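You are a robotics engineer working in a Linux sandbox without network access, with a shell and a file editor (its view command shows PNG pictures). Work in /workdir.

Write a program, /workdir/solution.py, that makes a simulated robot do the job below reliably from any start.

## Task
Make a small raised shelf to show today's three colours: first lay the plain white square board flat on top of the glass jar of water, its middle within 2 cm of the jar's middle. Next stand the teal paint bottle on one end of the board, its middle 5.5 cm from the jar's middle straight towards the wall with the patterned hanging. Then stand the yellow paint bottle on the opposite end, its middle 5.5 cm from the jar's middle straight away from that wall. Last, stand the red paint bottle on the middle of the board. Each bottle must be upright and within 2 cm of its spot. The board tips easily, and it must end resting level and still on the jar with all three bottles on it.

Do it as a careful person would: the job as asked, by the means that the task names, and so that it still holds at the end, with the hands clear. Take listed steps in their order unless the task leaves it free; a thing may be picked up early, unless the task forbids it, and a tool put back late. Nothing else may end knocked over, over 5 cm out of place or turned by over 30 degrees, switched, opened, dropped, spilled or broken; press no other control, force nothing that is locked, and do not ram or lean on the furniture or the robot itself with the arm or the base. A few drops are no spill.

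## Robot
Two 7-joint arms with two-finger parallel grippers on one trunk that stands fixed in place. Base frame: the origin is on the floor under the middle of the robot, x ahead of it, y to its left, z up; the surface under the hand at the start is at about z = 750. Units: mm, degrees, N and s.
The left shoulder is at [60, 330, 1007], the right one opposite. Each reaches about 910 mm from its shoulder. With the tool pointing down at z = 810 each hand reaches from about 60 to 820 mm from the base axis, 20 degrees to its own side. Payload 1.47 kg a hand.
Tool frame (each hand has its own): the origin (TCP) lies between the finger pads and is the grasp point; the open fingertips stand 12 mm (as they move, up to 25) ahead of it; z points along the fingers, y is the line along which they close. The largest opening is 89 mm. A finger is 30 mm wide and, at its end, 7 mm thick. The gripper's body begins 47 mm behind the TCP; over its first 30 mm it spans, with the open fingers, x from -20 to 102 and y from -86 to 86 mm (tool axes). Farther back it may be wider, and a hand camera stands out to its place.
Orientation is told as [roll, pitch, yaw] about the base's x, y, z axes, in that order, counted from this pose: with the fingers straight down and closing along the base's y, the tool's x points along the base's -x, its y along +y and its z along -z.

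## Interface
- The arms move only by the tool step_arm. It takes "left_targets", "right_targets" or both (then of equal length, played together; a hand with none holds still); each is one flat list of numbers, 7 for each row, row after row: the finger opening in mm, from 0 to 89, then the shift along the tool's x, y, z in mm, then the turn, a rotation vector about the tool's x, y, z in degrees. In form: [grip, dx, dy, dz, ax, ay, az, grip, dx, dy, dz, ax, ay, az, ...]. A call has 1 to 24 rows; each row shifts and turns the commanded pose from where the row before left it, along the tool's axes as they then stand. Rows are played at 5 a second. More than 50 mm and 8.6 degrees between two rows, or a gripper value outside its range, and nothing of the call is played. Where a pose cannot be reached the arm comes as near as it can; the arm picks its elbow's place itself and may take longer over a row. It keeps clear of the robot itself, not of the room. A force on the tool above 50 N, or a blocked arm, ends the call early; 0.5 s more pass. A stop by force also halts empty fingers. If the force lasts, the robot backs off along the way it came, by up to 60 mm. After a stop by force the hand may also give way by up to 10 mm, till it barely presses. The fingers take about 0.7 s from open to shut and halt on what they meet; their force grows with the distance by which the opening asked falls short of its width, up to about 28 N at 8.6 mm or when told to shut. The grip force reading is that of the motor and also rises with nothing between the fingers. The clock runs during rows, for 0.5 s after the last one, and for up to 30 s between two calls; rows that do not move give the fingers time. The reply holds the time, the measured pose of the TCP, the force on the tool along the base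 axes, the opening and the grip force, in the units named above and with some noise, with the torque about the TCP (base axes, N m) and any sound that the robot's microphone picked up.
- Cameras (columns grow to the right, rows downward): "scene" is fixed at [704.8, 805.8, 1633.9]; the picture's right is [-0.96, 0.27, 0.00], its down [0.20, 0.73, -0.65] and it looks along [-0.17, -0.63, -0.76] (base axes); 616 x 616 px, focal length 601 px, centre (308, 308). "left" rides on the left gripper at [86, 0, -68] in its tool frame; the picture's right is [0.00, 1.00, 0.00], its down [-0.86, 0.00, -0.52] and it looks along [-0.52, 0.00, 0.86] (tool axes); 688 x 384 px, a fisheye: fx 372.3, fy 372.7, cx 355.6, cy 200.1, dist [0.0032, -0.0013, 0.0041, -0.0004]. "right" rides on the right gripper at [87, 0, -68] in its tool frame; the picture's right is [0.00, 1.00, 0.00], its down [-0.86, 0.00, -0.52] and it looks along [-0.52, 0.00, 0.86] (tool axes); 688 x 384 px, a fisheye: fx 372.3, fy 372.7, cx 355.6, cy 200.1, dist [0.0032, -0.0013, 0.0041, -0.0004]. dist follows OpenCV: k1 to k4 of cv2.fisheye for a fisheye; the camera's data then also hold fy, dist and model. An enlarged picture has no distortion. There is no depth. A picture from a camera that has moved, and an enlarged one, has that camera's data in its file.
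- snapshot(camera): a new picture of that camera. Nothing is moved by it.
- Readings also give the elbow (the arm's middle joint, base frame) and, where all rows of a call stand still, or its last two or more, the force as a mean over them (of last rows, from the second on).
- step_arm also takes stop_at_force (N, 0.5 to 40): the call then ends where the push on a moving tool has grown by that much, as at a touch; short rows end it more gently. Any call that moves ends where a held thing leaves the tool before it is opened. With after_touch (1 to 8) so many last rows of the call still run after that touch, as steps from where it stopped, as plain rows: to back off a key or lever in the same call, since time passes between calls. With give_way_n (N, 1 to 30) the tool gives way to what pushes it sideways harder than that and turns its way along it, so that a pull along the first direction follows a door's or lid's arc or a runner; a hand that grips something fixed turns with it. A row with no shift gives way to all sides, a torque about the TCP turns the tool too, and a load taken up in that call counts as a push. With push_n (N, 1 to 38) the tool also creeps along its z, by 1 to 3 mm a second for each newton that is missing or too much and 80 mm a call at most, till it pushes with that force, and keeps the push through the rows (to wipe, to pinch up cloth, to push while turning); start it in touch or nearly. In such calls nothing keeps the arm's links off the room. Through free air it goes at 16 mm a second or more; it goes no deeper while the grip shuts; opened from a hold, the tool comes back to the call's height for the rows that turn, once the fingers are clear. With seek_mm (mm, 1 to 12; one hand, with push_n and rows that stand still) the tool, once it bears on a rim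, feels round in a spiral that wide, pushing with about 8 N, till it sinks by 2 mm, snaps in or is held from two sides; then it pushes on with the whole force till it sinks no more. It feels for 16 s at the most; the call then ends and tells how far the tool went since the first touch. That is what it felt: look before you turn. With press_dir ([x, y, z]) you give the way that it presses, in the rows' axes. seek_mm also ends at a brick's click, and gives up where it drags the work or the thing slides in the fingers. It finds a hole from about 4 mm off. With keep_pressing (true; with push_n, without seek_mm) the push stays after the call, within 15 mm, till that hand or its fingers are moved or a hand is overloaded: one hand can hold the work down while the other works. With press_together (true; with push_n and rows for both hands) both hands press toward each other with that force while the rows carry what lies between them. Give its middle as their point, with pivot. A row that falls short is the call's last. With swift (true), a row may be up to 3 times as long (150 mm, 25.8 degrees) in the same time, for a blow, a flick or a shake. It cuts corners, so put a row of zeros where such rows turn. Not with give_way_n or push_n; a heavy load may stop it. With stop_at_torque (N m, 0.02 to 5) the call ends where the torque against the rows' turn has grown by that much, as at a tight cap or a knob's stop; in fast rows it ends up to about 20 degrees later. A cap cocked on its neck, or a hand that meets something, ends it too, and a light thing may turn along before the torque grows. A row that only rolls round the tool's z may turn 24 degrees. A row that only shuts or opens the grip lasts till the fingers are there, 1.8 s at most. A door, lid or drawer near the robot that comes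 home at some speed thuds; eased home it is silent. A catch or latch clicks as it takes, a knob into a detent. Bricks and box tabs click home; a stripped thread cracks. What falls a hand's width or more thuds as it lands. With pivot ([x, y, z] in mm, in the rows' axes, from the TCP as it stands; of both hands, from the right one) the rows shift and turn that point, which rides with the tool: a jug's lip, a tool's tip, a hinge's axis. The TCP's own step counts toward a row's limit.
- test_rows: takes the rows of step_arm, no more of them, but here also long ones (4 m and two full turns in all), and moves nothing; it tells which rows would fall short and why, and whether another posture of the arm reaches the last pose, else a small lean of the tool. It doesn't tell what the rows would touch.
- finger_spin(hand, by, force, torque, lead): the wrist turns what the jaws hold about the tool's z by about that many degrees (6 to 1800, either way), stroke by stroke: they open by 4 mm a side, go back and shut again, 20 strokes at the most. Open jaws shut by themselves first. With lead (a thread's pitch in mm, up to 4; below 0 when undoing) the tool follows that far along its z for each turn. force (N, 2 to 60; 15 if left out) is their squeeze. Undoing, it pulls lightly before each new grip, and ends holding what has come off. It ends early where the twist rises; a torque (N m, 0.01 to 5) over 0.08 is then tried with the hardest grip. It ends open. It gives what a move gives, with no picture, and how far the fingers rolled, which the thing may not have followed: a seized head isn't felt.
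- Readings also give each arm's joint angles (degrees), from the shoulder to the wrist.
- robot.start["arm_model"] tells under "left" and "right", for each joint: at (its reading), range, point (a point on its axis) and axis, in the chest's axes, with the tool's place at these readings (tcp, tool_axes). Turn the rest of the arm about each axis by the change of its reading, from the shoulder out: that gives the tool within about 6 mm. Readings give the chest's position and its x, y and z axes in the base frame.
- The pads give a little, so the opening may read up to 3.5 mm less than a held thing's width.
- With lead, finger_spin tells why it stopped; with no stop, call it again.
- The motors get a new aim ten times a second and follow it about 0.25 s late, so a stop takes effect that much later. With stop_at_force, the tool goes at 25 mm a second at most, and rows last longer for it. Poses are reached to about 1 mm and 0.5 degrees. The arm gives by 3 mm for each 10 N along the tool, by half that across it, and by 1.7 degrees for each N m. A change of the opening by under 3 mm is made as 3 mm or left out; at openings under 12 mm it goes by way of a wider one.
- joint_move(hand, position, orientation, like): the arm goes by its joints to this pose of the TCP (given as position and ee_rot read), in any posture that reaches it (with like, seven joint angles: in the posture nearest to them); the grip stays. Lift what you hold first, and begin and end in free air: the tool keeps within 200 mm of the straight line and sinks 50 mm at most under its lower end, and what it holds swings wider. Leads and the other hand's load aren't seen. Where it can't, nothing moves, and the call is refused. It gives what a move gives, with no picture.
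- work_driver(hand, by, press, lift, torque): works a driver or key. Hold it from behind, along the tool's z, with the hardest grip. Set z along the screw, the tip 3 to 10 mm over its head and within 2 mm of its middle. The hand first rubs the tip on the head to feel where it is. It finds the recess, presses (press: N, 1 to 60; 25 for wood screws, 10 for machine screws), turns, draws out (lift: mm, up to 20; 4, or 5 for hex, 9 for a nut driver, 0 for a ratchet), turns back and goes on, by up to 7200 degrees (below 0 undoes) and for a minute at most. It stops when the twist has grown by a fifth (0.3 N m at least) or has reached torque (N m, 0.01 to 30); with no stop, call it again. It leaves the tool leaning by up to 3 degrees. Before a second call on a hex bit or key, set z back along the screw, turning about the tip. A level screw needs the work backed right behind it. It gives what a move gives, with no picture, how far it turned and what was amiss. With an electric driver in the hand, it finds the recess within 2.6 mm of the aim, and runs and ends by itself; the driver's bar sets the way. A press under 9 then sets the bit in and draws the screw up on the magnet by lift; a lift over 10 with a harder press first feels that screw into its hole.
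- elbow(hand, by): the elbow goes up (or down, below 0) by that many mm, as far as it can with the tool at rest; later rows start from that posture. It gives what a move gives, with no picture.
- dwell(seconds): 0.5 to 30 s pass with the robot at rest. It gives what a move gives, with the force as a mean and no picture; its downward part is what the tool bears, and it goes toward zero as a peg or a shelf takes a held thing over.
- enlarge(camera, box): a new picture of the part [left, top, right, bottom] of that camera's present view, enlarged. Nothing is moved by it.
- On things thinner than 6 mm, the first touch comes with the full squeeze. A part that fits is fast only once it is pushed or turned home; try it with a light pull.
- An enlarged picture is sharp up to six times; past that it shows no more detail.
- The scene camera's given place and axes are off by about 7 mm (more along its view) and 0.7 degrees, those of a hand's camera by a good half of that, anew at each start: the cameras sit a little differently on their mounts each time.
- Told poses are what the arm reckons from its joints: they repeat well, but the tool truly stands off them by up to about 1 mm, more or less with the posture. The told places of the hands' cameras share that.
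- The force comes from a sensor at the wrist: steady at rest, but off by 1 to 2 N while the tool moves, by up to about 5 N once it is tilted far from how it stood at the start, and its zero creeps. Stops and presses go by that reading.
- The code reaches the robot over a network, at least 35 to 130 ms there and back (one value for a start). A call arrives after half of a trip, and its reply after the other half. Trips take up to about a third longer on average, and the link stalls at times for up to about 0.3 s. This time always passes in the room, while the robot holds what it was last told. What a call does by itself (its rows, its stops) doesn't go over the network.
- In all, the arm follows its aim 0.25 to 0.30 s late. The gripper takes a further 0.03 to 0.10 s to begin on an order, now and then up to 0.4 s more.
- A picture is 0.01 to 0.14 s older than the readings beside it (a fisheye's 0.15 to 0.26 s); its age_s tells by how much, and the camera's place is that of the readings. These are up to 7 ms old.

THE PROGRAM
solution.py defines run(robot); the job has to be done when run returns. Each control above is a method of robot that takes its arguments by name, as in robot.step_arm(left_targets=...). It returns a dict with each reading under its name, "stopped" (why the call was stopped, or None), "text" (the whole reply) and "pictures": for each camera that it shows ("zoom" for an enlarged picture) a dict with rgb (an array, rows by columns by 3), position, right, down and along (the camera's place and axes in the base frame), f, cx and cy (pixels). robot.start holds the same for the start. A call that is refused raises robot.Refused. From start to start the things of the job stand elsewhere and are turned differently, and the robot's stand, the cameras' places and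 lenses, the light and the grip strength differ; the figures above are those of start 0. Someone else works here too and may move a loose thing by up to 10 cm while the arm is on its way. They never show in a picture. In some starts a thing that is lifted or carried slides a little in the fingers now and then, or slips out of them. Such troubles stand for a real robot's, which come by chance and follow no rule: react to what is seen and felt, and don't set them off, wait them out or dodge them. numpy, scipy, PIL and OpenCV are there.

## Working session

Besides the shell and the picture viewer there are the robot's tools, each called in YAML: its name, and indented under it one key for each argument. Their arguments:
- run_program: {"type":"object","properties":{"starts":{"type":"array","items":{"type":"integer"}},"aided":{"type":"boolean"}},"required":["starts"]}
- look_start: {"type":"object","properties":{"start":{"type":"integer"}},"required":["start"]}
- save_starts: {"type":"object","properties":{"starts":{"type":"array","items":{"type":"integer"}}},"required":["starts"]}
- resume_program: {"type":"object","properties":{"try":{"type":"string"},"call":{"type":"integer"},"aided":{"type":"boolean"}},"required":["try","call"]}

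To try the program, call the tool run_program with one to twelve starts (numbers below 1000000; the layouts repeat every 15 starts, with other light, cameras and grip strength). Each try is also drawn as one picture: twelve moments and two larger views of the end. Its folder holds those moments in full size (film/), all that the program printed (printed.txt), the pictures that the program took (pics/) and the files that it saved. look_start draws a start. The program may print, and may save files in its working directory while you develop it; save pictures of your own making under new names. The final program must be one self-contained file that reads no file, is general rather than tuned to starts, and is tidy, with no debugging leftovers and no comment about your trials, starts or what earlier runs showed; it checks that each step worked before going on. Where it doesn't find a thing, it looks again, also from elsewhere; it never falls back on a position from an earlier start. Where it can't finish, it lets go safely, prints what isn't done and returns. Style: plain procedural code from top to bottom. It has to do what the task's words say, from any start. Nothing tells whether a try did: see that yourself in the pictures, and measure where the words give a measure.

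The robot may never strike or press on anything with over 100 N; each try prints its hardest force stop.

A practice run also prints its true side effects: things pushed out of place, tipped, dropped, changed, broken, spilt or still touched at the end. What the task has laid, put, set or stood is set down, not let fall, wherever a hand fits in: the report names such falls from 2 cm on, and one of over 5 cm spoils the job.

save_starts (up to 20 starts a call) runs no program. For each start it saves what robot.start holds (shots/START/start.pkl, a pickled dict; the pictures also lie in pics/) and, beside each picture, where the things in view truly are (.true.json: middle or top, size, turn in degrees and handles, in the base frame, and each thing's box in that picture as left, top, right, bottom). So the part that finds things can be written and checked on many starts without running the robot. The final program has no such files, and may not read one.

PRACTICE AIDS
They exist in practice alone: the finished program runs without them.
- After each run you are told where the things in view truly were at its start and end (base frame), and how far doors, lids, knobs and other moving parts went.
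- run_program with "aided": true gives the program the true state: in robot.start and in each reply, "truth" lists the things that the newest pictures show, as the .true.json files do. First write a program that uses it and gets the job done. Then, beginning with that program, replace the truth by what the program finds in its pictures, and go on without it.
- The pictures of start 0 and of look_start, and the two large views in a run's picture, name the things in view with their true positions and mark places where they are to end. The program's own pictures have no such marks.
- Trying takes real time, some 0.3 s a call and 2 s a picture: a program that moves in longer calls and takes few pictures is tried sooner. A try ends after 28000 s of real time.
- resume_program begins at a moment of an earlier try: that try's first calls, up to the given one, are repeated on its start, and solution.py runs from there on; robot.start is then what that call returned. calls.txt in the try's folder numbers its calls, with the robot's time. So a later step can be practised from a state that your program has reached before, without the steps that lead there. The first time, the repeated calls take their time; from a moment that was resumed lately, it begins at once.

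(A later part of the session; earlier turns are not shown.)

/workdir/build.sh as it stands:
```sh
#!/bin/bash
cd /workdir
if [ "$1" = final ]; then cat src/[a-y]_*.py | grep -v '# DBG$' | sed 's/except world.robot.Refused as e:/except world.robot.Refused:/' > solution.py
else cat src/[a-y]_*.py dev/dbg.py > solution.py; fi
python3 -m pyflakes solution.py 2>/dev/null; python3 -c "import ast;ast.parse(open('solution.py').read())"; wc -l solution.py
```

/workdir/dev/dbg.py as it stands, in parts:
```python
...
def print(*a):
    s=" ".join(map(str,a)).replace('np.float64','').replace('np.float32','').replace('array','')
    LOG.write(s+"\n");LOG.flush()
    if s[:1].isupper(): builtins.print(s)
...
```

```bash
cd /workdir && cat src/c_cam.py src/d_map.py | grep -v '# DBG$'
```

```text
# ---------------------------------------------------------------- cameras

def make_view(camera, picture):
    """A picture with its camera's data, and for each pixel how far it can see before an arm is in the way."""
    view = SimpleNamespace(
        camera=camera, rgb=picture["rgb"][..., :3].astype(np.float32), dist=picture.get("dist"),
        told_eye=np.array(picture["position"], float),
        told_axes=Rotation.from_matrix(np.column_stack([picture[k] for k in ("right", "down", "along")])).as_matrix(),
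        focal=np.array([picture["f"], picture.get("fy", picture["f"])]),
        centre=np.array([picture["cx"], picture["cy"]]) - 0.5)
    view.whiteness, view.shares = np.log(view.rgb.min(2) + 15), {}
    correct(view)
    view.sight = np.pad(np.full(np.array(view.rgb.shape[:2]) - 2, 5000, np.float32), 1)
    for hand in HANDS:
        centres, radii = spheres_now(hand)
        ahead = (radii < 16) & (np.linalg.norm(centres - view.eye, axis=1) > 60) | (hand != camera)
        view = behind_spheres(view, centres[ahead], 1.15 * radii[ahead] + 4)
    return view


def all_rays(view):
    rows, columns = view.rgb.shape[:2]
    return rays_of(view, np.stack(np.meshgrid(np.arange(columns), np.arange(rows)), -1)).astype(np.float32)


def behind_spheres(view, centres, radii):
    """A copy of the view in which these spheres hide what lies behind them."""
    rays, sight = all_rays(view), view.sight.copy()
    for way, radius in zip((centres - view.eye).astype(np.float32), radii):
        reach = np.linalg.norm(way)
        sight[(rays @ way > np.sqrt(max(reach ** 2 - radius ** 2, 0))) & (sight > reach)] = reach
    return SimpleNamespace(**{**vars(view), "sight": sight})


def behind_board(view, board):
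    """A copy of the view in which the board hides what lies behind it."""
    rays = all_rays(view)
    reach = (board[2] - view.eye[2]) / (rays[..., 2] + 1e-6)
    hit = (reach > 0) & (square_gap(view.eye + reach[..., None] * rays, board) < 8)
    sight = np.where(hit, np.minimum(view.sight, reach - 10), view.sight)
    return SimpleNamespace(**{**vars(view), "sight": sight.astype(np.float32)})


def correct(view):
    """Apply what is known of how the camera sits on its mount."""
    error = world.mount_error[view.camera]
    view.eye = view.told_eye + view.told_axes @ error[:3]
    view.axes = view.told_axes @ Rotation.from_rotvec(error[3:], degrees=True).as_matrix()


def snap(camera):
    return make_view(camera, world.robot.snapshot(camera=camera)["pictures"][camera])


def zoom_on(place, half):
    """An enlarged part of the scene camera's picture around the place, as a list of one view or of none."""
    scene = world.scene
    middle, size = pixels_of(scene, place), np.array(scene.rgb.shape[1::-1])
    if (middle < 0).any() or (middle > size).any():
        return []
    span = int(min(2 * half * scene.focal[0] / np.linalg.norm(place - scene.eye), size.min()))
    corner = np.clip(middle - span / 2, 0, size - span).astype(int)
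    reply = world.robot.enlarge(camera="scene", box=[*corner.tolist(), *(corner + span).tolist()])
    return [make_view("scene", reply["pictures"]["zoom"])]


def bent(view, angle):
    return angle * np.polyval([*view.dist[::-1], 1], angle ** 2)


def pixels_of(view, points):
    local = (points - view.eye) @ view.axes
    if view.dist is None:
        flat = local[..., :2] / np.maximum(local[..., 2:], 1e-3)
    else:
        radius = np.linalg.norm(local[..., :2], axis=-1, keepdims=True) + 1e-9
        flat = local[..., :2] / radius * bent(view, np.minimum(np.arctan2(radius, local[..., 2:]), 1.5))
    return view.centre + view.focal * flat


def rays_of(view, pixels):
    flat = (pixels - view.centre) / view.focal
    radius = np.linalg.norm(flat, axis=-1, keepdims=True) + 1e-9
    angle = np.arctan(radius) if view.dist is None else 2 * radius - bent(view, radius)
    return np.concatenate([flat / radius * np.sin(angle), np.cos(angle)], -1) @ view.axes.T


def sample(view, image, points, blend=cv2.INTER_LINEAR):
    """Values of an image of this view at points of the room; 0 outside the picture."""
    pixels = pixels_of(view, points).astype(np.float32).reshape(-1, points.shape[-2], 2)
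    return cv2.remap(image, pixels, None, blend).reshape(points.shape[:-1] + image.shape[2:])


def shows(view, points, steepness=-1.0):
    """Which points are in the picture, not hidden, and looked down on at least this steeply (a sine)."""
    way = view.eye - points
    reach = np.linalg.norm(way, axis=-1)
    return (sample(view, view.sight, points, cv2.INTER_NEAREST) > reach) & (way[..., 2] > steepness * reach)


def level_grid(centre, half, cell, z, yaw=0.0):
    """A square of points at height z; the first index runs along yaw, the second to its left."""
    steps = np.arange(-half, half + cell / 2, cell)
    return at_height(centre, z) + steps[:, None, None] * heading(yaw) + steps[None, :, None] * heading(yaw + 90)


def view_pose(hand, eye, target, spin):
    """The tool pose whose camera looks from eye at target, with the fingers on the side of bearing spin."""
    along = unit(target - eye)
    right = unit(np.cross(heading(spin), along))
    offset, axes = world.mount[hand]
    rot = np.column_stack([right, np.cross(along, right), along]) @ axes.T
    return eye - rot @ offset, rot


def features(view):
    """SIFT features of the picture and of its copy laid flat on the table: [(rays, descriptors)] * 2."""
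    grey = cv2.createCLAHE(3.0, (8, 8)).apply(view.rgb.mean(2).astype(np.uint8))
    grid = level_grid((650, 0), 600, 1.5, TABLE_Z)
    found = []
    for image, mask in ((grey, view.sight > 3000), (sample(view, grey, grid), shows(view, grid, 0.45))):
        mask = cv2.erode(mask.astype(np.uint8), np.ones((13, 13), np.uint8))
        keys, descriptors = cv2.SIFT_create(1500, contrastThreshold=0.02, enable_precise_upscale=True
                                            ).detectAndCompute(image, mask)
        pixels = np.array([key.pt for key in keys]).reshape(-1, 2)
        if image is grey:
            rays = rays_of(view, pixels)
        else:
            rays = unit(grid[0, 0] + 1.5 * pixels[:, ::-1] @ np.eye(2, 3) - view.eye)
        found.append((rays, unit(descriptors) if keys else np.zeros((0, 128))))
    return found


def meet(eye_a, ray_a, eye_b, ray_b):
    """Where pairs of rays come nearest, by what angle (radians) they miss, and the nearer range."""
    normal, base = np.cross(ray_a, ray_b), eye_b - eye_a
    size = (normal ** 2).sum(-1) + 1e-9
    range_a = (np.cross(base, ray_b) * normal).sum(-1) / size
    range_b = (np.cross(base, ray_a) * normal).sum(-1) / size
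    point = (eye_a + ray_a * range_a[:, None] + eye_b + ray_b * range_b[:, None]) / 2
    miss = (base * normal).sum(-1) / np.sqrt(size * (range_a ** 2 + range_b ** 2 + 1))
    return point, miss, np.minimum(range_a, range_b)


def match_views(views):
    """Pairs of rays that show the same feature: their view numbers and their directions in the camera's axes."""
    found = [features(view) for view in views]
    numbers, directions = [], []
    for (a, b), kind in product(combinations(range(len(views)), 2), range(2)):
        (rays_a, keys_a), (rays_b, keys_b) = found[a][kind], found[b][kind]
        base = views[b].eye - views[a].eye
        if min(len(rays_a), len(rays_b)) < 10 or np.linalg.norm(base) < 80:
            continue
        unlike = np.sqrt(np.maximum(2 - 2 * keys_a @ keys_b.T, 0))
        unlike[np.abs(unit(np.cross(rays_a, base)) @ rays_b.T) > 0.06] = 0.8
        best, two = unlike.argmin(1), np.partition(unlike, 1, axis=1)[:, :2]
        _, miss, reach = meet(views[a].eye, rays_a, views[b].eye, rays_b[best])
        good = ((two[:, 0] < 0.7 * two[:, 1]) & (two[:, 0] < 0.45) & (unlike.argmin(0)[best] == np.arange(len(best)))
                & (np.abs(miss) < 0.04) & (reach > 150) & (reach < 1600))
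        for i in np.flatnonzero(good)[:200]:
            numbers.append((a, b))
            directions.append((rays_a[i] @ views[a].axes, rays_b[best[i]] @ views[b].axes))
    return np.array(numbers), np.array(directions)


def calibrate(views):
    """Find each camera's mounting error from features that the views share; returns those features' places."""
    numbers, directions = match_views(views)
    if len(numbers) < 100:
        raise Trouble("the pictures share too few features")
    cameras = list(world.mount_error)
    spread = np.array([[7] * 3 + [0.7] * 3 if name == "scene" else [4] * 3 + [0.4] * 3 for name in cameras]).ravel()

    def triangulate(errors):
        world.mount_error.update(zip(cameras, errors.reshape(-1, 6)))
        for view in views:
            correct(view)
        eyes = np.array([view.eye for view in views])[numbers]
        rays = (np.array([view.axes for view in views])[numbers] @ directions[..., None])[..., 0]
        return meet(eyes[:, 0], rays[:, 0], eyes[:, 1], rays[:, 1])

    errors = np.zeros(len(spread))
    for scale in (0.01, 0.003, 0.001):
        errors = least_squares(lambda e: np.r_[triangulate(e)[1] / scale, e / spread], errors,
                               loss="cauchy", x_scale=spread, max_nfev=15).x
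    points, miss, _ = triangulate(errors)
    return points[np.abs(miss) < 0.002]


def find_wall(points):
    """The level direction towards the upright plane that bears most features, and its distance; or None."""
    high = points[points[:, 2] > TABLE_Z + 60]
    count, normal, distance = 0, None, 0
    for yaw in range(-180, 180):
        counts = np.convolve(np.histogram(high @ heading(yaw), np.arange(400, 2000, 10))[0], np.ones(5), "same")
        if counts.max() > count:
            count, normal, distance = counts.max(), heading(yaw), 405 + 10 * counts.argmax()
    if count < 60:
        return None
    for _ in range(3):
        inliers = high[np.abs(high @ normal - distance) < 45]
        spread, axes = np.linalg.eigh(np.cov(inliers[:, :2].T))
        normal = at_height(axes[:, 0] * np.sign(axes[:, 0] @ normal[:2]), 0)
        distance = np.median(inliers @ normal)
    return (normal, distance) if spread[1] > 100 ** 2 else None


# ---------------------------------------------------------------- the table

def blur(image, sigma):
    return cv2.GaussianBlur(image, (0, 0), sigma)


def warmth(view):
    """Log of red over blue: high on wood, about 0 on the board and low on glass."""
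    return np.log((view.rgb[..., 0] + 6) / (view.rgb[..., 2] + 6))


def median_seen(views, images, grid, steepness=0.45):
    """For each point the median of what the views show there (NaN if none does), and how many do."""
    seen = np.array([shows(view, grid, steepness) for view in views])
    values = np.sort(np.where(seen, [sample(v, image, grid) for v, image in zip(views, images)], np.nan), 0)
    count = seen.sum(0)
    return np.take_along_axis(values, np.maximum(count - 1, 0)[None] // 2, 0)[0], count


def grain_agreement(views, grid):
    """How well the views' fine textures agree on the grid: high on the table top, about 0 beside it."""
    total, squares, count = np.zeros((3,) + grid.shape[:2], np.float32)
    for view in views:
        seen = cv2.erode(shows(view, grid, 0.5).astype(np.uint8), np.ones((9, 9), np.uint8))
        light = np.log(sample(view, blur(view.rgb.mean(2), 0.7), grid) + 8)
        grain = blur(light, 1) - blur(light, 3)
        grain *= seen / np.sqrt(blur(grain ** 2, 4) + 1e-5)
        total, squares, count = total + grain, squares + grain ** 2, count + seen
    return blur(total ** 2 - squares, 4) / blur(count * (count - 1) + 0.01, 4), count


def sharpen_edge(views, middle, inward, half_length):
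    """Shift and turn a guessed table edge to where the views from over the table see a step in brightness."""
    views = [view for view in views if (view.eye - middle) @ heading(inward) > 0] or views
    along = np.linspace(-half_length, half_length, 80)[:, None]
    across = np.arange(-30.0, 56.0)[:, None, None]
    lights = [np.log(view.rgb.mean(2) + 8) for view in views]
    best = (0, middle, inward)
    for yaw in inward + np.arange(-4, 4.1, 0.25):
        points = middle + along * heading(yaw + 90) + across * heading(yaw)
        strength = np.zeros(len(across) - 4)
        for view, light in zip(views, lights):
            seen = shows(view, points, 0.45).all(0)
            if seen.sum() > 25:
                light = sample(view, light, points)[:, seen]
                strength += np.abs(np.median(light[4:] - light[:-4], 1)) * seen.sum()
        if strength.max() > best[0]:
            best = (strength.max(), middle + across[strength.argmax() + 2, 0] * heading(yaw), yaw)
    return best[1:]


def map_table(views):
    """Find the table's front edge, its right end, the open bay beside that end, and the colour of its wood."""
    yaw = bearing(world.wallward)
    grid = level_grid((600, 0), 700, 2, TABLE_Z, yaw)
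    agreement, count = grain_agreement(views, grid)
    warm = median_seen(views, [warmth(view) for view in views], grid)[0]
    known = (count >= 3) & (grid[..., 0] > 185)
    world.wood = float(np.median(warm[known & (agreement > 0.5)]))
    wooden = warm > 0.62 * world.wood
    top = np.where(known & wooden, np.clip(agreement - 0.25, -0.2, 0.2), 0)
    corners = cv2.boxFilter(top, -1, (200, 130), anchor=(0, 0), borderType=cv2.BORDER_CONSTANT)
    corners -= np.roll(cv2.boxFilter(top, -1, (200, 20), anchor=(0, 0), borderType=cv2.BORDER_CONSTANT), 20, 0) / 2
    corners -= np.roll(cv2.boxFilter(top, -1, (40, 130), anchor=(0, 0), borderType=cv2.BORDER_CONSTANT), 40, 1) / 2
    row, column = np.unravel_index(corners.argmax(), corners.shape)
    if corners.max() < 0.12:
        raise Trouble("the table's edges were not found")
    corner = grid[row, column]
    front, yaw = sharpen_edge(views, corner + 330 * heading(yaw + 90), yaw, 300)
    end, _ = sharpen_edge(views, corner + 150 * heading(yaw), yaw + 90, 130)
    world.wallward, world.leftward = heading(yaw), heading(yaw + 90)
    world.corner = at_height(front + ((end - front) @ world.leftward) * world.leftward, TABLE_Z)
    bay = (blur(agreement, 3) > 0.35) | ~wooden
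    blocked = (bay & known)[row + 75:, max(column - 125, 0):column - 15].mean(1) > 0.3
    world.bay_depth = 140 + 2 * int(np.argmax(np.r_[blocked, True]))


def off_table(points, margin=0):
    """Which points lie before the table's front edge or over the bay, these being moved in by the margin."""
    depth, width = np.moveaxis(table_axes(points), -1, 0)
    return (depth < margin) | ((width < margin) & (depth < world.bay_depth))


def map_clutter(views):
    """Map what lies on the table apart from the things of the job; what was not seen counts as clutter."""
    cells = level_grid(world.corner, 1100, 4, TABLE_Z, bearing(world.wallward))
    centres = np.vstack([world.jar + np.outer([15, 46, 77], UP), bottle_spheres(None)[0]])
    views = [behind_spheres(view, centres, np.where(np.arange(len(centres)) < 3, 46, 24)) for view in views]
    warm = median_seen(views, [warmth(view) for view in views], cells)[0]
    bare = (warm > 0.62 * world.wood) | (square_gap(cells, world.board) < 12)
    for place, radius, top in standing_posts():
        bare |= post_gap(cells, place, radius, top) < np.where(np.isnan(warm), 45, 14)
    clutter = ~off_table(cells, 10) & ~(bare & (table_axes(cells)[..., 1] >= 0))
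    world.to_clutter = 4 * ndimage.distance_transform_edt(~ndimage.binary_opening(clutter, np.ones((2, 2))))
    world.to_table = 4 * ndimage.distance_transform_edt(off_table(cells))


def table_point(depth, width):
    return world.corner + np.multiply.outer(depth, world.wallward) + np.multiply.outer(width, world.leftward)


def table_axes(points):
    """How far points lie behind the table's front edge and to the left of its right end."""
    return (points - world.corner) @ np.column_stack([world.wallward, world.leftward])


def cell_value(field, points):
    index = np.moveaxis(table_axes(points) + 1100, -1, 0) / 4
    return ndimage.map_coordinates(field, index, order=1, mode="nearest")


def surface_gap(centres, clutter_z):
    """Distance from an arm's spheres to the table, the wall and the clutter (taken as taller for the links)."""
    z = centres[..., 2]
    if world.to_table is None:
        return np.minimum(z - 880, 850 - centres[..., 0])
    tops = TABLE_Z + (clutter_z - TABLE_Z) * np.repeat([1, 1.7, 3.9], [z.shape[1] - 10, 4, 6])
    gap = world.wall_distance - 40 - centres @ world.wallward
    for field, top in ((world.to_table, TABLE_Z), (world.to_clutter, tops)):
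        gap = np.minimum(gap, np.hypot(cell_value(field, centres), np.maximum(z - top, 0)))
    return gap
```

```bash
cd /workdir && ./build.sh final && cp solution.py dev/final_v7.py && cp -r src src_v7 && md5sum solution.py && awk 'length>120' solution.py; grep -n 'DBG\|dbg' solution.py
```

```text
1865 solution.py
ee3d7b48565c8f4e01b473787bd1a8be  solution.py
```

run_program:
  starts: [48997,50108,51219,52330,53441,54552,55663,56774]

```text
start 48997: the program ran to its end; ended at 399 s after 209 calls; force stops 0; side effects: none; picture: runs/036_start48997/film.png
truly, at the start (base frame, mm): practice canvas board middle [882.0, 342.0, 752.0], turned 66.0 degrees; rinse jar middle [527.0, 165.0, 796.0], turned -135.0 degrees; teal paint bottle middle [784.0, -330.0, 793.0], turned 143.0 degrees; yellow paint bottle middle [762.0, -397.0, 793.0], turned -178.0 degrees; red paint bottle middle [688.0, -324.0, 793.0], turned 111.0 degrees; red paint flip lid middle [688.0, -323.0, 845.0], turned to -0.0 degrees (shut 0.0, open 150.0); red paint bottle cap middle [688.0, -324.0, 832.0], turned 111.0 degrees; orange-tipped pen middle [655.0, -314.0, 755.0], turned 119.0 degrees; rose window painting middle [591.0, -424.0, 758.0], turned -138.0 degrees; butterfly painting middle [732.0, -170.0, 758.0], turned -135.0 degrees; orange-tipped pen cap middle [683.0, -361.0, 755.0], turned 119.0 degrees; teal paint flip lid middle [784.0, -329.0, 845.0], turned to -0.0 degrees (shut 0.0, open 150.0); teal paint bottle cap middle [784.0, -330.0, 832.0], turned 143.0 degrees; yellow paint flip lid middle [762.0, -396.0, 845.0], turned to -0.0 degrees (shut 0.0, open 150.0); yellow paint bottle cap middle [762.0, -397.0, 832.0], turned -178.0 degrees
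truly, at the end (base frame, mm): practice canvas board middle [522.0, 168.0, 844.0], turned 52.0 degrees; rinse jar middle [527.0, 165.0, 796.0], turned -135.0 degrees; teal paint bottle middle [558.0, 130.0, 889.0], turned -89.0 degrees; yellow paint bottle middle [487.0, 203.0, 889.0], turned 159.0 degrees; red paint bottle middle [520.0, 167.0, 889.0], turned -85.0 degrees; yellow paint flip lid middle [487.0, 204.0, 942.0], turned to -0.0 degrees (shut 0.0, open 150.0); yellow paint bottle cap middle [487.0, 203.0, 929.0], turned 159.0 degrees; red paint flip lid middle [520.0, 167.0, 942.0], turned to 0.0 degrees (shut 0.0, open 150.0); rubber stamp middle [439.0, -693.0, 913.0], turned -125.0 degrees; red paint bottle cap middle [520.0, 167.0, 929.0], turned -85.0 degrees; teal paint flip lid middle [558.0, 130.0, 942.0], turned to -0.0 degrees (shut 0.0, open 150.0); teal paint bottle cap middle [558.0, 130.0, 929.0], turned -89.0 degrees; mount-board title card middle [336.0, -760.0, 881.0], turned -139.0 degrees; rose window painting middle [591.0, -424.0, 758.0], turned -138.0 degrees
truly, parts that move: red paint flip lid turns from 0 (shut) to 150 (open) degrees: -0 at the start, -0 to -0 on the way, 0 at the end; teal paint flip lid turns from 0 (shut) to 150 (open) degrees: -0 at the start, -0 to -0 on the way, -0 at the end; yellow paint flip lid turns from 0 (shut) to 150 (open) degrees: -0 at the start, -0 to -0 on the way, -0 at the end; tool drawer slides from 0 (shut) to 300 (open) mm: 0 at the start, 0 to 0 on the way, 0 at the end; wheel head turns from 0 (shut) to 360 (open) degrees: -0 at the start, -0 to -0 on the way, -0 at the end
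The shelf stands.

start 50108: the program ran to its end; ended at 518 s after 275 calls; force stops 0; side effects: none; picture: runs/036_start50108/film.png
truly, at the start (base frame, mm): practice canvas board middle [323.0, 304.0, 752.0], turned 5.0 degrees; rinse jar middle [521.0, -10.0, 796.0], turned -90.0 degrees; teal paint bottle middle [837.0, -329.0, 793.0], turned -172.0 degrees; yellow paint bottle middle [869.0, -392.0, 793.0], turned -133.0 degrees; red paint bottle middle [765.0, -393.0, 793.0], turned 156.0 degrees; wheel head middle [635.0, 320.0, 789.0], turned to -0.0 degrees (shut 0.0, open 360.0); banding wheel middle [635.0, 320.0, 765.0], turned -90.0 degrees; black-tipped pen cap middle [756.0, 348.0, 755.0], turned 84.0 degrees; sponge middle [810.0, 270.0, 766.0]; butterfly painting middle [687.0, -253.0, 758.0], turned -90.0 degrees; black-tipped pen middle [760.0, 403.0, 755.0], turned 85.0 degrees; half-done ring painting middle [430.0, 510.0, 752.0], turned -90.0 degrees; long dotting tool middle [739.0, -111.0, 764.0], turned -83.0 degrees; red paint flip lid middle [765.0, -392.0, 845.0], turned to -0.0 degrees (shut 0.0, open 150.0); red paint bottle cap middle [765.0, -393.0, 832.0], turned 156.0 degrees; yellow paint pot lid middle [895.0, 345.0, 779.0], turned -90.0 degrees
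truly, at the end (base frame, mm): practice canvas board middle [516.0, -10.0, 844.0], turned 3.0 degrees; rinse jar middle [521.0, -10.0, 796.0], turned -90.0 degrees; teal paint bottle middle [567.0, -7.0, 889.0], turned 121.0 degrees; yellow paint bottle middle [466.0, -9.0, 889.0], turned 116.0 degrees; red paint bottle middle [517.0, -8.0, 889.0], turned -149.0 degrees; half-done ring painting middle [430.0, 510.0, 752.0], turned -90.0 degrees; wheel head middle [635.0, 320.0, 789.0], turned to -0.0 degrees (shut 0.0, open 360.0); banding wheel middle [635.0, 320.0, 765.0], turned -90.0 degrees
truly, parts that move: wheel head turns from 0 (shut) to 360 (open) degrees: -0 at the start, -0 to -0 on the way, -0 at the end; red paint flip lid turns from 0 (shut) to 150 (open) degrees: -0 at the start, -0 to 0.1 on the way, -0 at the end; gesso pump slides from 0 (shut) to 13 (open) mm: -0 at the start, -0 to -0 on the way, -0 at the end; teal paint flip lid turns from 0 (shut) to 150 (open) degrees: -0 at the start, -0 to -0 on the way, -0 at the end; yellow paint flip lid turns from 0 (shut) to 150 (open) degrees: -0 at the start, -0 to -0 on the way, -0 at the end
Trying again: the yellow bottle slipped out of the fingers.
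The shelf stands.

start 51219: the program ran to its end; ended at 468 s after 261 calls; force stops 0; side effects: none; picture: runs/036_start51219/film.png
truly, at the start (base frame, mm): practice canvas board middle [449.0, 244.0, 752.0], turned 147.0 degrees; rinse jar middle [312.0, -159.0, 796.0], turned -90.0 degrees; teal paint bottle middle [837.0, -329.0, 793.0], turned -172.0 degrees; yellow paint bottle middle [869.0, -392.0, 793.0], turned -133.0 degrees; red paint bottle middle [765.0, -393.0, 793.0], turned 156.0 degrees; wheel head middle [635.0, 320.0, 789.0], turned to -0.0 degrees (shut 0.0, open 360.0); butterfly painting middle [687.0, -253.0, 758.0], turned -90.0 degrees; banding wheel middle [635.0, 320.0, 765.0], turned -90.0 degrees; red paint flip lid middle [765.0, -392.0, 845.0], turned to -0.0 degrees (shut 0.0, open 150.0); red paint bottle cap middle [765.0, -393.0, 832.0], turned 156.0 degrees; long dotting tool middle [739.0, -111.0, 764.0], turned -83.0 degrees; orange-tipped pen middle [735.0, -409.0, 755.0], turned 164.0 degrees
truly, at the end (base frame, mm): practice canvas board middle [308.0, -158.0, 844.0], turned -141.0 degrees; rinse jar middle [312.0, -159.0, 796.0], turned -90.0 degrees; teal paint bottle middle [359.0, -157.0, 889.0], turned 97.0 degrees; yellow paint bottle middle [253.0, -156.0, 889.0], turned -165.0 degrees; red paint bottle middle [308.0, -157.0, 889.0], turned -146.0 degrees; teal paint flip lid middle [359.0, -156.0, 942.0], turned to -0.0 degrees (shut 0.0, open 150.0); red paint flip lid middle [308.0, -157.0, 942.0], turned to -0.0 degrees (shut 0.0, open 150.0); teal paint bottle cap middle [359.0, -157.0, 929.0], turned 97.0 degrees; red paint bottle cap middle [308.0, -157.0, 929.0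], turned -146.0 degrees; yellow paint flip lid middle [253.0, -156.0, 942.0], turned to -0.0 degrees (shut 0.0, open 150.0); yellow paint bottle cap middle [253.0, -156.0, 929.0], turned -165.0 degrees; half-done ring painting middle [430.0, 510.0, 752.0], turned -90.0 degrees; wheel head middle [635.0, 320.0, 789.0], turned to -0.0 degrees (shut 0.0, open 360.0)
truly, parts that move: wheel head turns from 0 (shut) to 360 (open) degrees: -0 at the start, -0 to -0 on the way, -0 at the end; red paint flip lid turns from 0 (shut) to 150 (open) degrees: -0 at the start, -0 to -0 on the way, -0 at the end; gesso pump slides from 0 (shut) to 13 (open) mm: -0 at the start, -0 to -0 on the way, -0 at the end; teal paint flip lid turns from 0 (shut) to 150 (open) degrees: -0 at the start, -0 to -0 on the way, -0 at the end; yellow paint flip lid turns from 0 (shut) to 150 (open) degrees: -0 at the start, -0 to -0 on the way, -0 at the end
Trying again: the way to the yellow bottle was not found.
The shelf stands.

start 52330: the program ran to its end; ended at 395 s after 207 calls; force stops 0; side effects: none; picture: runs/036_start52330/film.png
truly, at the start (base frame, mm): practice canvas board middle [317.0, 215.0, 752.0], turned -178.0 degrees; rinse jar middle [599.0, 120.0, 796.0], turned -90.0 degrees; teal paint bottle middle [837.0, -229.0, 793.0], turned -172.0 degrees; yellow paint bottle middle [869.0, -292.0, 793.0], turned -133.0 degrees; red paint bottle middle [765.0, -293.0, 793.0], turned 156.0 degrees; wheel head middle [635.0, 420.0, 789.0], turned to -0.0 degrees (shut 0.0, open 360.0); banding wheel middle [635.0, 420.0, 765.0], turned -90.0 degrees; butterfly painting middle [687.0, -153.0, 758.0], turned -90.0 degrees; long dotting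 tool middle [739.0, -11.0, 764.0], turned -83.0 degrees; red paint flip lid middle [765.0, -292.0, 845.0], turned to -0.0 degrees (shut 0.0, open 150.0); red paint bottle cap middle [765.0, -293.0, 832.0], turned 156.0 degrees; sponge middle [810.0, 370.0, 766.0]; orange-tipped pen middle [735.0, -309.0, 755.0], turned 164.0 degrees; black-tipped pen cap middle [756.0, 448.0, 755.0], turned 84.0 degrees
truly, at the end (base frame, mm): practice canvas board middle [597.0, 120.0, 844.0], turned 165.0 degrees; rinse jar middle [599.0, 120.0, 796.0], turned -90.0 degrees; teal paint bottle middle [646.0, 120.0, 889.0], turned -172.0 degrees; yellow paint bottle middle [541.0, 119.0, 889.0], turned -104.0 degrees; red paint bottle middle [593.0, 120.0, 889.0], turned -174.0 degrees; yellow paint flip lid middle [541.0, 119.0, 942.0], turned to -0.0 degrees (shut 0.0, open 150.0); yellow paint bottle cap middle [541.0, 119.0, 929.0], turned -104.0 degrees; half-done ring painting middle [430.0, 610.0, 752.0], turned -90.0 degrees; red paint flip lid middle [593.0, 121.0, 942.0], turned to -0.0 degrees (shut 0.0, open 150.0); wheel head middle [635.0, 420.0, 789.0], turned to -0.0 degrees (shut 0.0, open 360.0); red paint bottle cap middle [593.0, 120.0, 929.0], turned -174.0 degrees; banding wheel middle [635.0, 420.0, 765.0], turned -90.0 degrees; teal paint flip lid middle [646.0, 119.0, 942.0], turned to -0.0 degrees (shut 0.0, open 150.0)
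truly, parts that move: wheel head turns from 0 (shut) to 360 (open) degrees: -0 at the start, -0 to -0 on the way, -0 at the end; red paint flip lid turns from 0 (shut) to 150 (open) degrees: -0 at the start, -0 to -0 on the way, -0 at the end; teal paint flip lid turns from 0 (shut) to 150 (open) degrees: -0 at the start, -0 to -0 on the way, -0 at the end; yellow paint flip lid turns from 0 (shut) to 150 (open) degrees: -0 at the start, -0 to -0 on the way, -0 at the end
The shelf stands.

start 53441: the program ran to its end; ended at 470 s after 233 calls; force stops 0; side effects: none; picture: runs/036_start53441/film.png
truly, at the start (base frame, mm): practice canvas board middle [931.0, 282.0, 752.0], turned 136.0 degrees; rinse jar middle [670.0, 3.0, 796.0], turned -135.0 degrees; teal paint bottle middle [819.0, -365.0, 793.0], turned 143.0 degrees; yellow paint bottle middle [798.0, -432.0, 793.0], turned -178.0 degrees; red paint bottle middle [723.0, -359.0, 793.0], turned 111.0 degrees; red paint flip lid middle [724.0, -359.0, 845.0], turned to -0.0 degrees (shut 0.0, open 150.0); red paint bottle cap middle [723.0, -359.0, 832.0], turned 111.0 degrees; orange-tipped pen middle [690.0, -349.0, 755.0], turned 119.0 degrees; rose window painting middle [627.0, -459.0, 758.0], turned -138.0 degrees; orange-tipped pen cap middle [719.0, -397.0, 755.0], turned 119.0 degrees; butterfly painting middle [767.0, -205.0, 758.0], turned -135.0 degrees; teal paint flip lid middle [819.0, -365.0, 845.0], turned to -0.0 degrees (shut 0.0, open 150.0); yellow paint flip lid middle [797.0, -432.0, 845.0], turned to -0.0 degrees (shut 0.0, open 150.0); teal paint bottle cap middle [819.0, -365.0, 832.0], turned 143.0 degrees; yellow paint bottle cap middle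 [798.0, -432.0, 832.0], turned -178.0 degrees
truly, at the end (base frame, mm): practice canvas board middle [665.0, 5.0, 844.0], turned 128.0 degrees; rinse jar middle [670.0, 3.0, 796.0], turned -135.0 degrees; teal paint bottle middle [704.0, -33.0, 889.0], turned -111.0 degrees; yellow paint bottle middle [632.0, 42.0, 889.0], turned -168.0 degrees; red paint bottle middle [671.0, 3.0, 889.0], turned 95.0 degrees; rubber stamp middle [474.0, -728.0, 913.0], turned -125.0 degrees; mount-board title card middle [371.0, -795.0, 881.0], turned -139.0 degrees; rose window painting middle [627.0, -459.0, 758.0], turned -138.0 degrees
truly, parts that move: red paint flip lid turns from 0 (shut) to 150 (open) degrees: -0 at the start, -0 to -0 on the way, -0 at the end; teal paint flip lid turns from 0 (shut) to 150 (open) degrees: -0 at the start, -0 to -0 on the way, -0 at the end; yellow paint flip lid turns from 0 (shut) to 150 (open) degrees: -0 at the start, -0 to -0 on the way, -0 at the end; tool drawer slides from 0 (shut) to 300 (open) mm: 0 at the start, 0 to 0 on the way, 0 at the end; wheel head turns from 0 (shut) to 360 (open) degrees: -0 at the start, -0 to -0 on the way, -0 at the end
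The shelf stands.

start 54552: the program ran to its end; ended at 492 s after 245 calls; force stops 0; side effects: none; picture: runs/036_start54552/film.png
truly, at the start (base frame, mm): practice canvas board middle [914.0, 308.0, 752.0], turned -137.0 degrees; rinse jar middle [692.0, 195.0, 796.0], turned -135.0 degrees; teal paint bottle middle [819.0, -365.0, 793.0], turned 143.0 degrees; yellow paint bottle middle [798.0, -432.0, 793.0], turned -178.0 degrees; red paint bottle middle [723.0, -359.0, 793.0], turned 111.0 degrees; red paint flip lid middle [724.0, -359.0, 845.0], turned to -0.0 degrees (shut 0.0, open 150.0); red paint bottle cap middle [723.0, -359.0, 832.0], turned 111.0 degrees; orange-tipped pen middle [690.0, -349.0, 755.0], turned 119.0 degrees; butterfly painting middle [767.0, -205.0, 758.0], turned -135.0 degrees
truly, at the end (base frame, mm): practice canvas board middle [688.0, 197.0, 844.0], turned -178.0 degrees; rinse jar middle [692.0, 195.0, 796.0], turned -135.0 degrees; teal paint bottle middle [727.0, 159.0, 889.0], turned -141.0 degrees; yellow paint bottle middle [655.0, 233.0, 889.0], turned 167.0 degrees; red paint bottle middle [690.0, 195.0, 889.0], turned -145.0 degrees; rubber stamp middle [474.0, -728.0, 913.0], turned -125.0 degrees; yellow paint flip lid middle [655.0, 233.0, 942.0], turned to -0.0 degrees (shut 0.0, open 150.0); yellow paint bottle cap middle [655.0, 233.0, 929.0], turned 167.0 degrees; mount-board title card middle [371.0, -795.0, 881.0], turned -139.0 degrees; rose window painting middle [627.0, -459.0, 758.0], turned -138.0 degrees; red paint flip lid middle [690.0, 196.0, 942.0], turned to -0.0 degrees (shut 0.0, open 150.0); red paint bottle cap middle [690.0, 195.0, 929.0], turned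 -145.0 degrees
truly, parts that move: red paint flip lid turns from 0 (shut) to 150 (open) degrees: -0 at the start, -0 to -0 on the way, -0 at the end; teal paint flip lid turns from 0 (shut) to 150 (open) degrees: -0 at the start, -0 to -0 on the way, -0 at the end; yellow paint flip lid turns from 0 (shut) to 150 (open) degrees: -0 at the start, -0 to -0 on the way, -0 at the end; tool drawer slides from 0 (shut) to 300 (open) mm: 0 at the start, 0 to 0 on the way, 0 at the end; wheel head turns from 0 (shut) to 360 (open) degrees: -0 at the start, -0 to -0 on the way, -0 at the end
The shelf stands.

start 55663: the program ran to its end; ended at 529 s after 266 calls; force stops 0; side effects: none; picture: runs/036_start55663/film.png
truly, at the start (base frame, mm): practice canvas board middle [818.0, 260.0, 752.0], turned 67.0 degrees; rinse jar middle [638.0, 184.0, 796.0], turned -135.0 degrees; teal paint bottle middle [784.0, -400.0, 793.0], turned 143.0 degrees; yellow paint bottle middle [762.0, -467.0, 793.0], turned -178.0 degrees; red paint bottle middle [688.0, -394.0, 793.0], turned 111.0 degrees
truly, at the end (base frame, mm): practice canvas board middle [636.0, 185.0, 844.0], turned 56.0 degrees; rinse jar middle [638.0, 184.0, 796.0], turned -135.0 degrees; teal paint bottle middle [674.0, 149.0, 889.0], turned -127.0 degrees; yellow paint bottle middle [600.0, 223.0, 889.0], turned 153.0 degrees; red paint bottle middle [636.0, 185.0, 889.0], turned 109.0 degrees; yellow paint flip lid middle [600.0, 223.0, 942.0], turned to -0.0 degrees (shut 0.0, open 150.0); yellow paint bottle cap middle [600.0, 223.0, 929.0], turned 153.0 degrees; red paint flip lid middle [637.0, 185.0, 942.0], turned to -0.0 degrees (shut 0.0, open 150.0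); red paint bottle cap middle [636.0, 185.0, 929.0], turned 109.0 degrees; rubber stamp middle [438.0, -764.0, 913.0], turned -125.0 degrees; rose window painting middle [591.0, -495.0, 758.0], turned -138.0 degrees; teal paint flip lid middle [674.0, 149.0, 942.0], turned to -0.0 degrees (shut 0.0, open 150.0)
truly, parts that move: red paint flip lid turns from 0 (shut) to 150 (open) degrees: -0 at the start, -0 to -0 on the way, -0 at the end; teal paint flip lid turns from 0 (shut) to 150 (open) degrees: -0 at the start, -0 to -0 on the way, -0 at the end; yellow paint flip lid turns from 0 (shut) to 150 (open) degrees: -0 at the start, -0 to -0 on the way, -0 at the end; tool drawer slides from 0 (shut) to 300 (open) mm: 0 at the start, 0 to 0 on the way, 0 at the end; wheel head turns from 0 (shut) to 360 (open) degrees: -0 at the start, -0 to -0 on the way, -0 at the end
The shelf stands.

start 56774: the program ran to its end; ended at 457 s after 233 calls; force stops 0; side effects: none; picture: runs/036_start56774/film.png
truly, at the start (base frame, mm): practice canvas board middle [367.0, 276.0, 752.0], turned -14.0 degrees; rinse jar middle [414.0, 110.0, 796.0], turned -90.0 degrees; teal paint bottle middle [787.0, -379.0, 793.0], turned -172.0 degrees; yellow paint bottle middle [819.0, -442.0, 793.0], turned -133.0 degrees; red paint bottle middle [715.0, -443.0, 793.0], turned 156.0 degrees; wheel head middle [585.0, 270.0, 789.0], turned to -0.0 degrees (shut 0.0, open 360.0); banding wheel middle [585.0, 270.0, 765.0], turned -90.0 degrees; butterfly painting middle [637.0, -303.0, 758.0], turned -90.0 degrees; black-tipped pen cap middle [706.0, 298.0, 755.0], turned 84.0 degrees; sponge middle [760.0, 220.0, 766.0]; long dotting tool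 middle [689.0, -161.0, 764.0], turned -83.0 degrees; half-done ring painting middle [380.0, 460.0, 752.0], turned -90.0 degrees; black-tipped pen middle [710.0, 353.0, 755.0], turned 85.0 degrees; red paint flip lid middle [715.0, -442.0, 845.0], turned to -0.0 degrees (shut 0.0, open 150.0); red paint bottle cap middle [715.0, -443.0, 832.0], turned 156.0 degrees
truly, at the end (base frame, mm): practice canvas board middle [411.0, 109.0, 844.0], turned -38.0 degrees; rinse jar middle [414.0, 110.0, 796.0], turned -90.0 degrees; teal paint bottle middle [460.0, 112.0, 889.0], turned -127.0 degrees; yellow paint bottle middle [356.0, 112.0, 889.0], turned -118.0 degrees; red paint bottle middle [408.0, 111.0, 889.0], turned -144.0 degrees; half-done ring painting middle [380.0, 460.0, 752.0], turned -90.0 degrees; yellow paint flip lid middle [356.0, 112.0, 942.0], turned to -0.0 degrees (shut 0.0, open 150.0); yellow paint bottle cap middle [356.0, 112.0, 929.0], turned -118.0 degrees; red paint flip lid middle [408.0, 112.0, 942.0], turned to -0.0 degrees (shut 0.0, open 150.0); red paint bottle cap middle [408.0, 111.0, 929.0], turned -144.0 degrees; teal paint flip lid middle [460.0, 111.0, 942.0], turned to -0.0 degrees (shut 0.0, open 150.0); teal paint bottle cap middle [460.0, 112.0, 929.0], turned -127.0 degrees; wheel head middle [585.0, 270.0, 789.0], turned to -0.0 degrees (shut 0.0, open 360.0); gesso pump middle [709.0, 585.0, 923.0], slid to -0.0 (shut 0.0, open 13.0); banding wheel middle [585.0, 270.0, 765.0], turned -90.0 degrees
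truly, parts that move: wheel head turns from 0 (shut) to 360 (open) degrees: -0 at the start, -0 to -0 on the way, -0 at the end; red paint flip lid turns from 0 (shut) to 150 (open) degrees: -0 at the start, -0 to -0 on the way, -0 at the end; gesso pump slides from 0 (shut) to 13 (open) mm: -0 at the start, -0 to -0 on the way, -0 at the end; teal paint flip lid turns from 0 (shut) to 150 (open) degrees: -0 at the start, -0 to -0 on the way, -0 at the end; yellow paint flip lid turns from 0 (shut) to 150 (open) degrees: -0 at the start, -0 to -0 on the way, -0 at the end
The shelf stands.
```

```bash
cd /workdir && cat > dev/chk.py <<'E'
import numpy as np
def chk(s,jar,board,t,y,r):
    w=np.array([1,0]) if s%15 in(5,8,9,10,14) else np.array([.7071,-.7071]);j=np.array(jar)
    print(s,[round(float(np.linalg.norm(np.array(p)-j-k*w)),1) for p,k in((board,0),(t,55),(y,-55),(r,0))])
E
python3 - <<'E'
exec(open('/workdir/dev/chk.py').read())
chk(48997,(527,165),(522,168),(558,130),(487,203),(520,167))
chk(50108,(521,-10),(516,-10),(567,-7),(466,-9),(517,-8))
chk(51219,(312,-159),(308,-158),(359,-157),(253,-156),(308,-157))
chk(52330,(599,120),(597,120),(646,120),(541,119),(593,120))
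chk(53441,(670,3),(665,5),(704,-33),(632,42),(671,3))
chk(54552,(692,195),(688,197),(727,159),(655,233),(690,195))
chk(55663,(638,184),(636,185),(674,149),(600,223),(636,185))
chk(56774,(414,110),(411,109),(460,112),(356,112),(408,111))
E
```

```text
48997 [5.8, 8.8, 1.4, 7.3]
50108 [5.0, 9.5, 1.0, 4.5]
51219 [4.1, 8.2, 5.0, 4.5]
52330 [2.0, 8.0, 3.2, 6.0]
53441 [5.4, 5.7, 0.9, 1.0]
54552 [4.5, 4.8, 2.1, 2.0]
55663 [2.2, 4.8, 0.9, 2.2]
56774 [3.2, 9.2, 3.6, 6.1]
```

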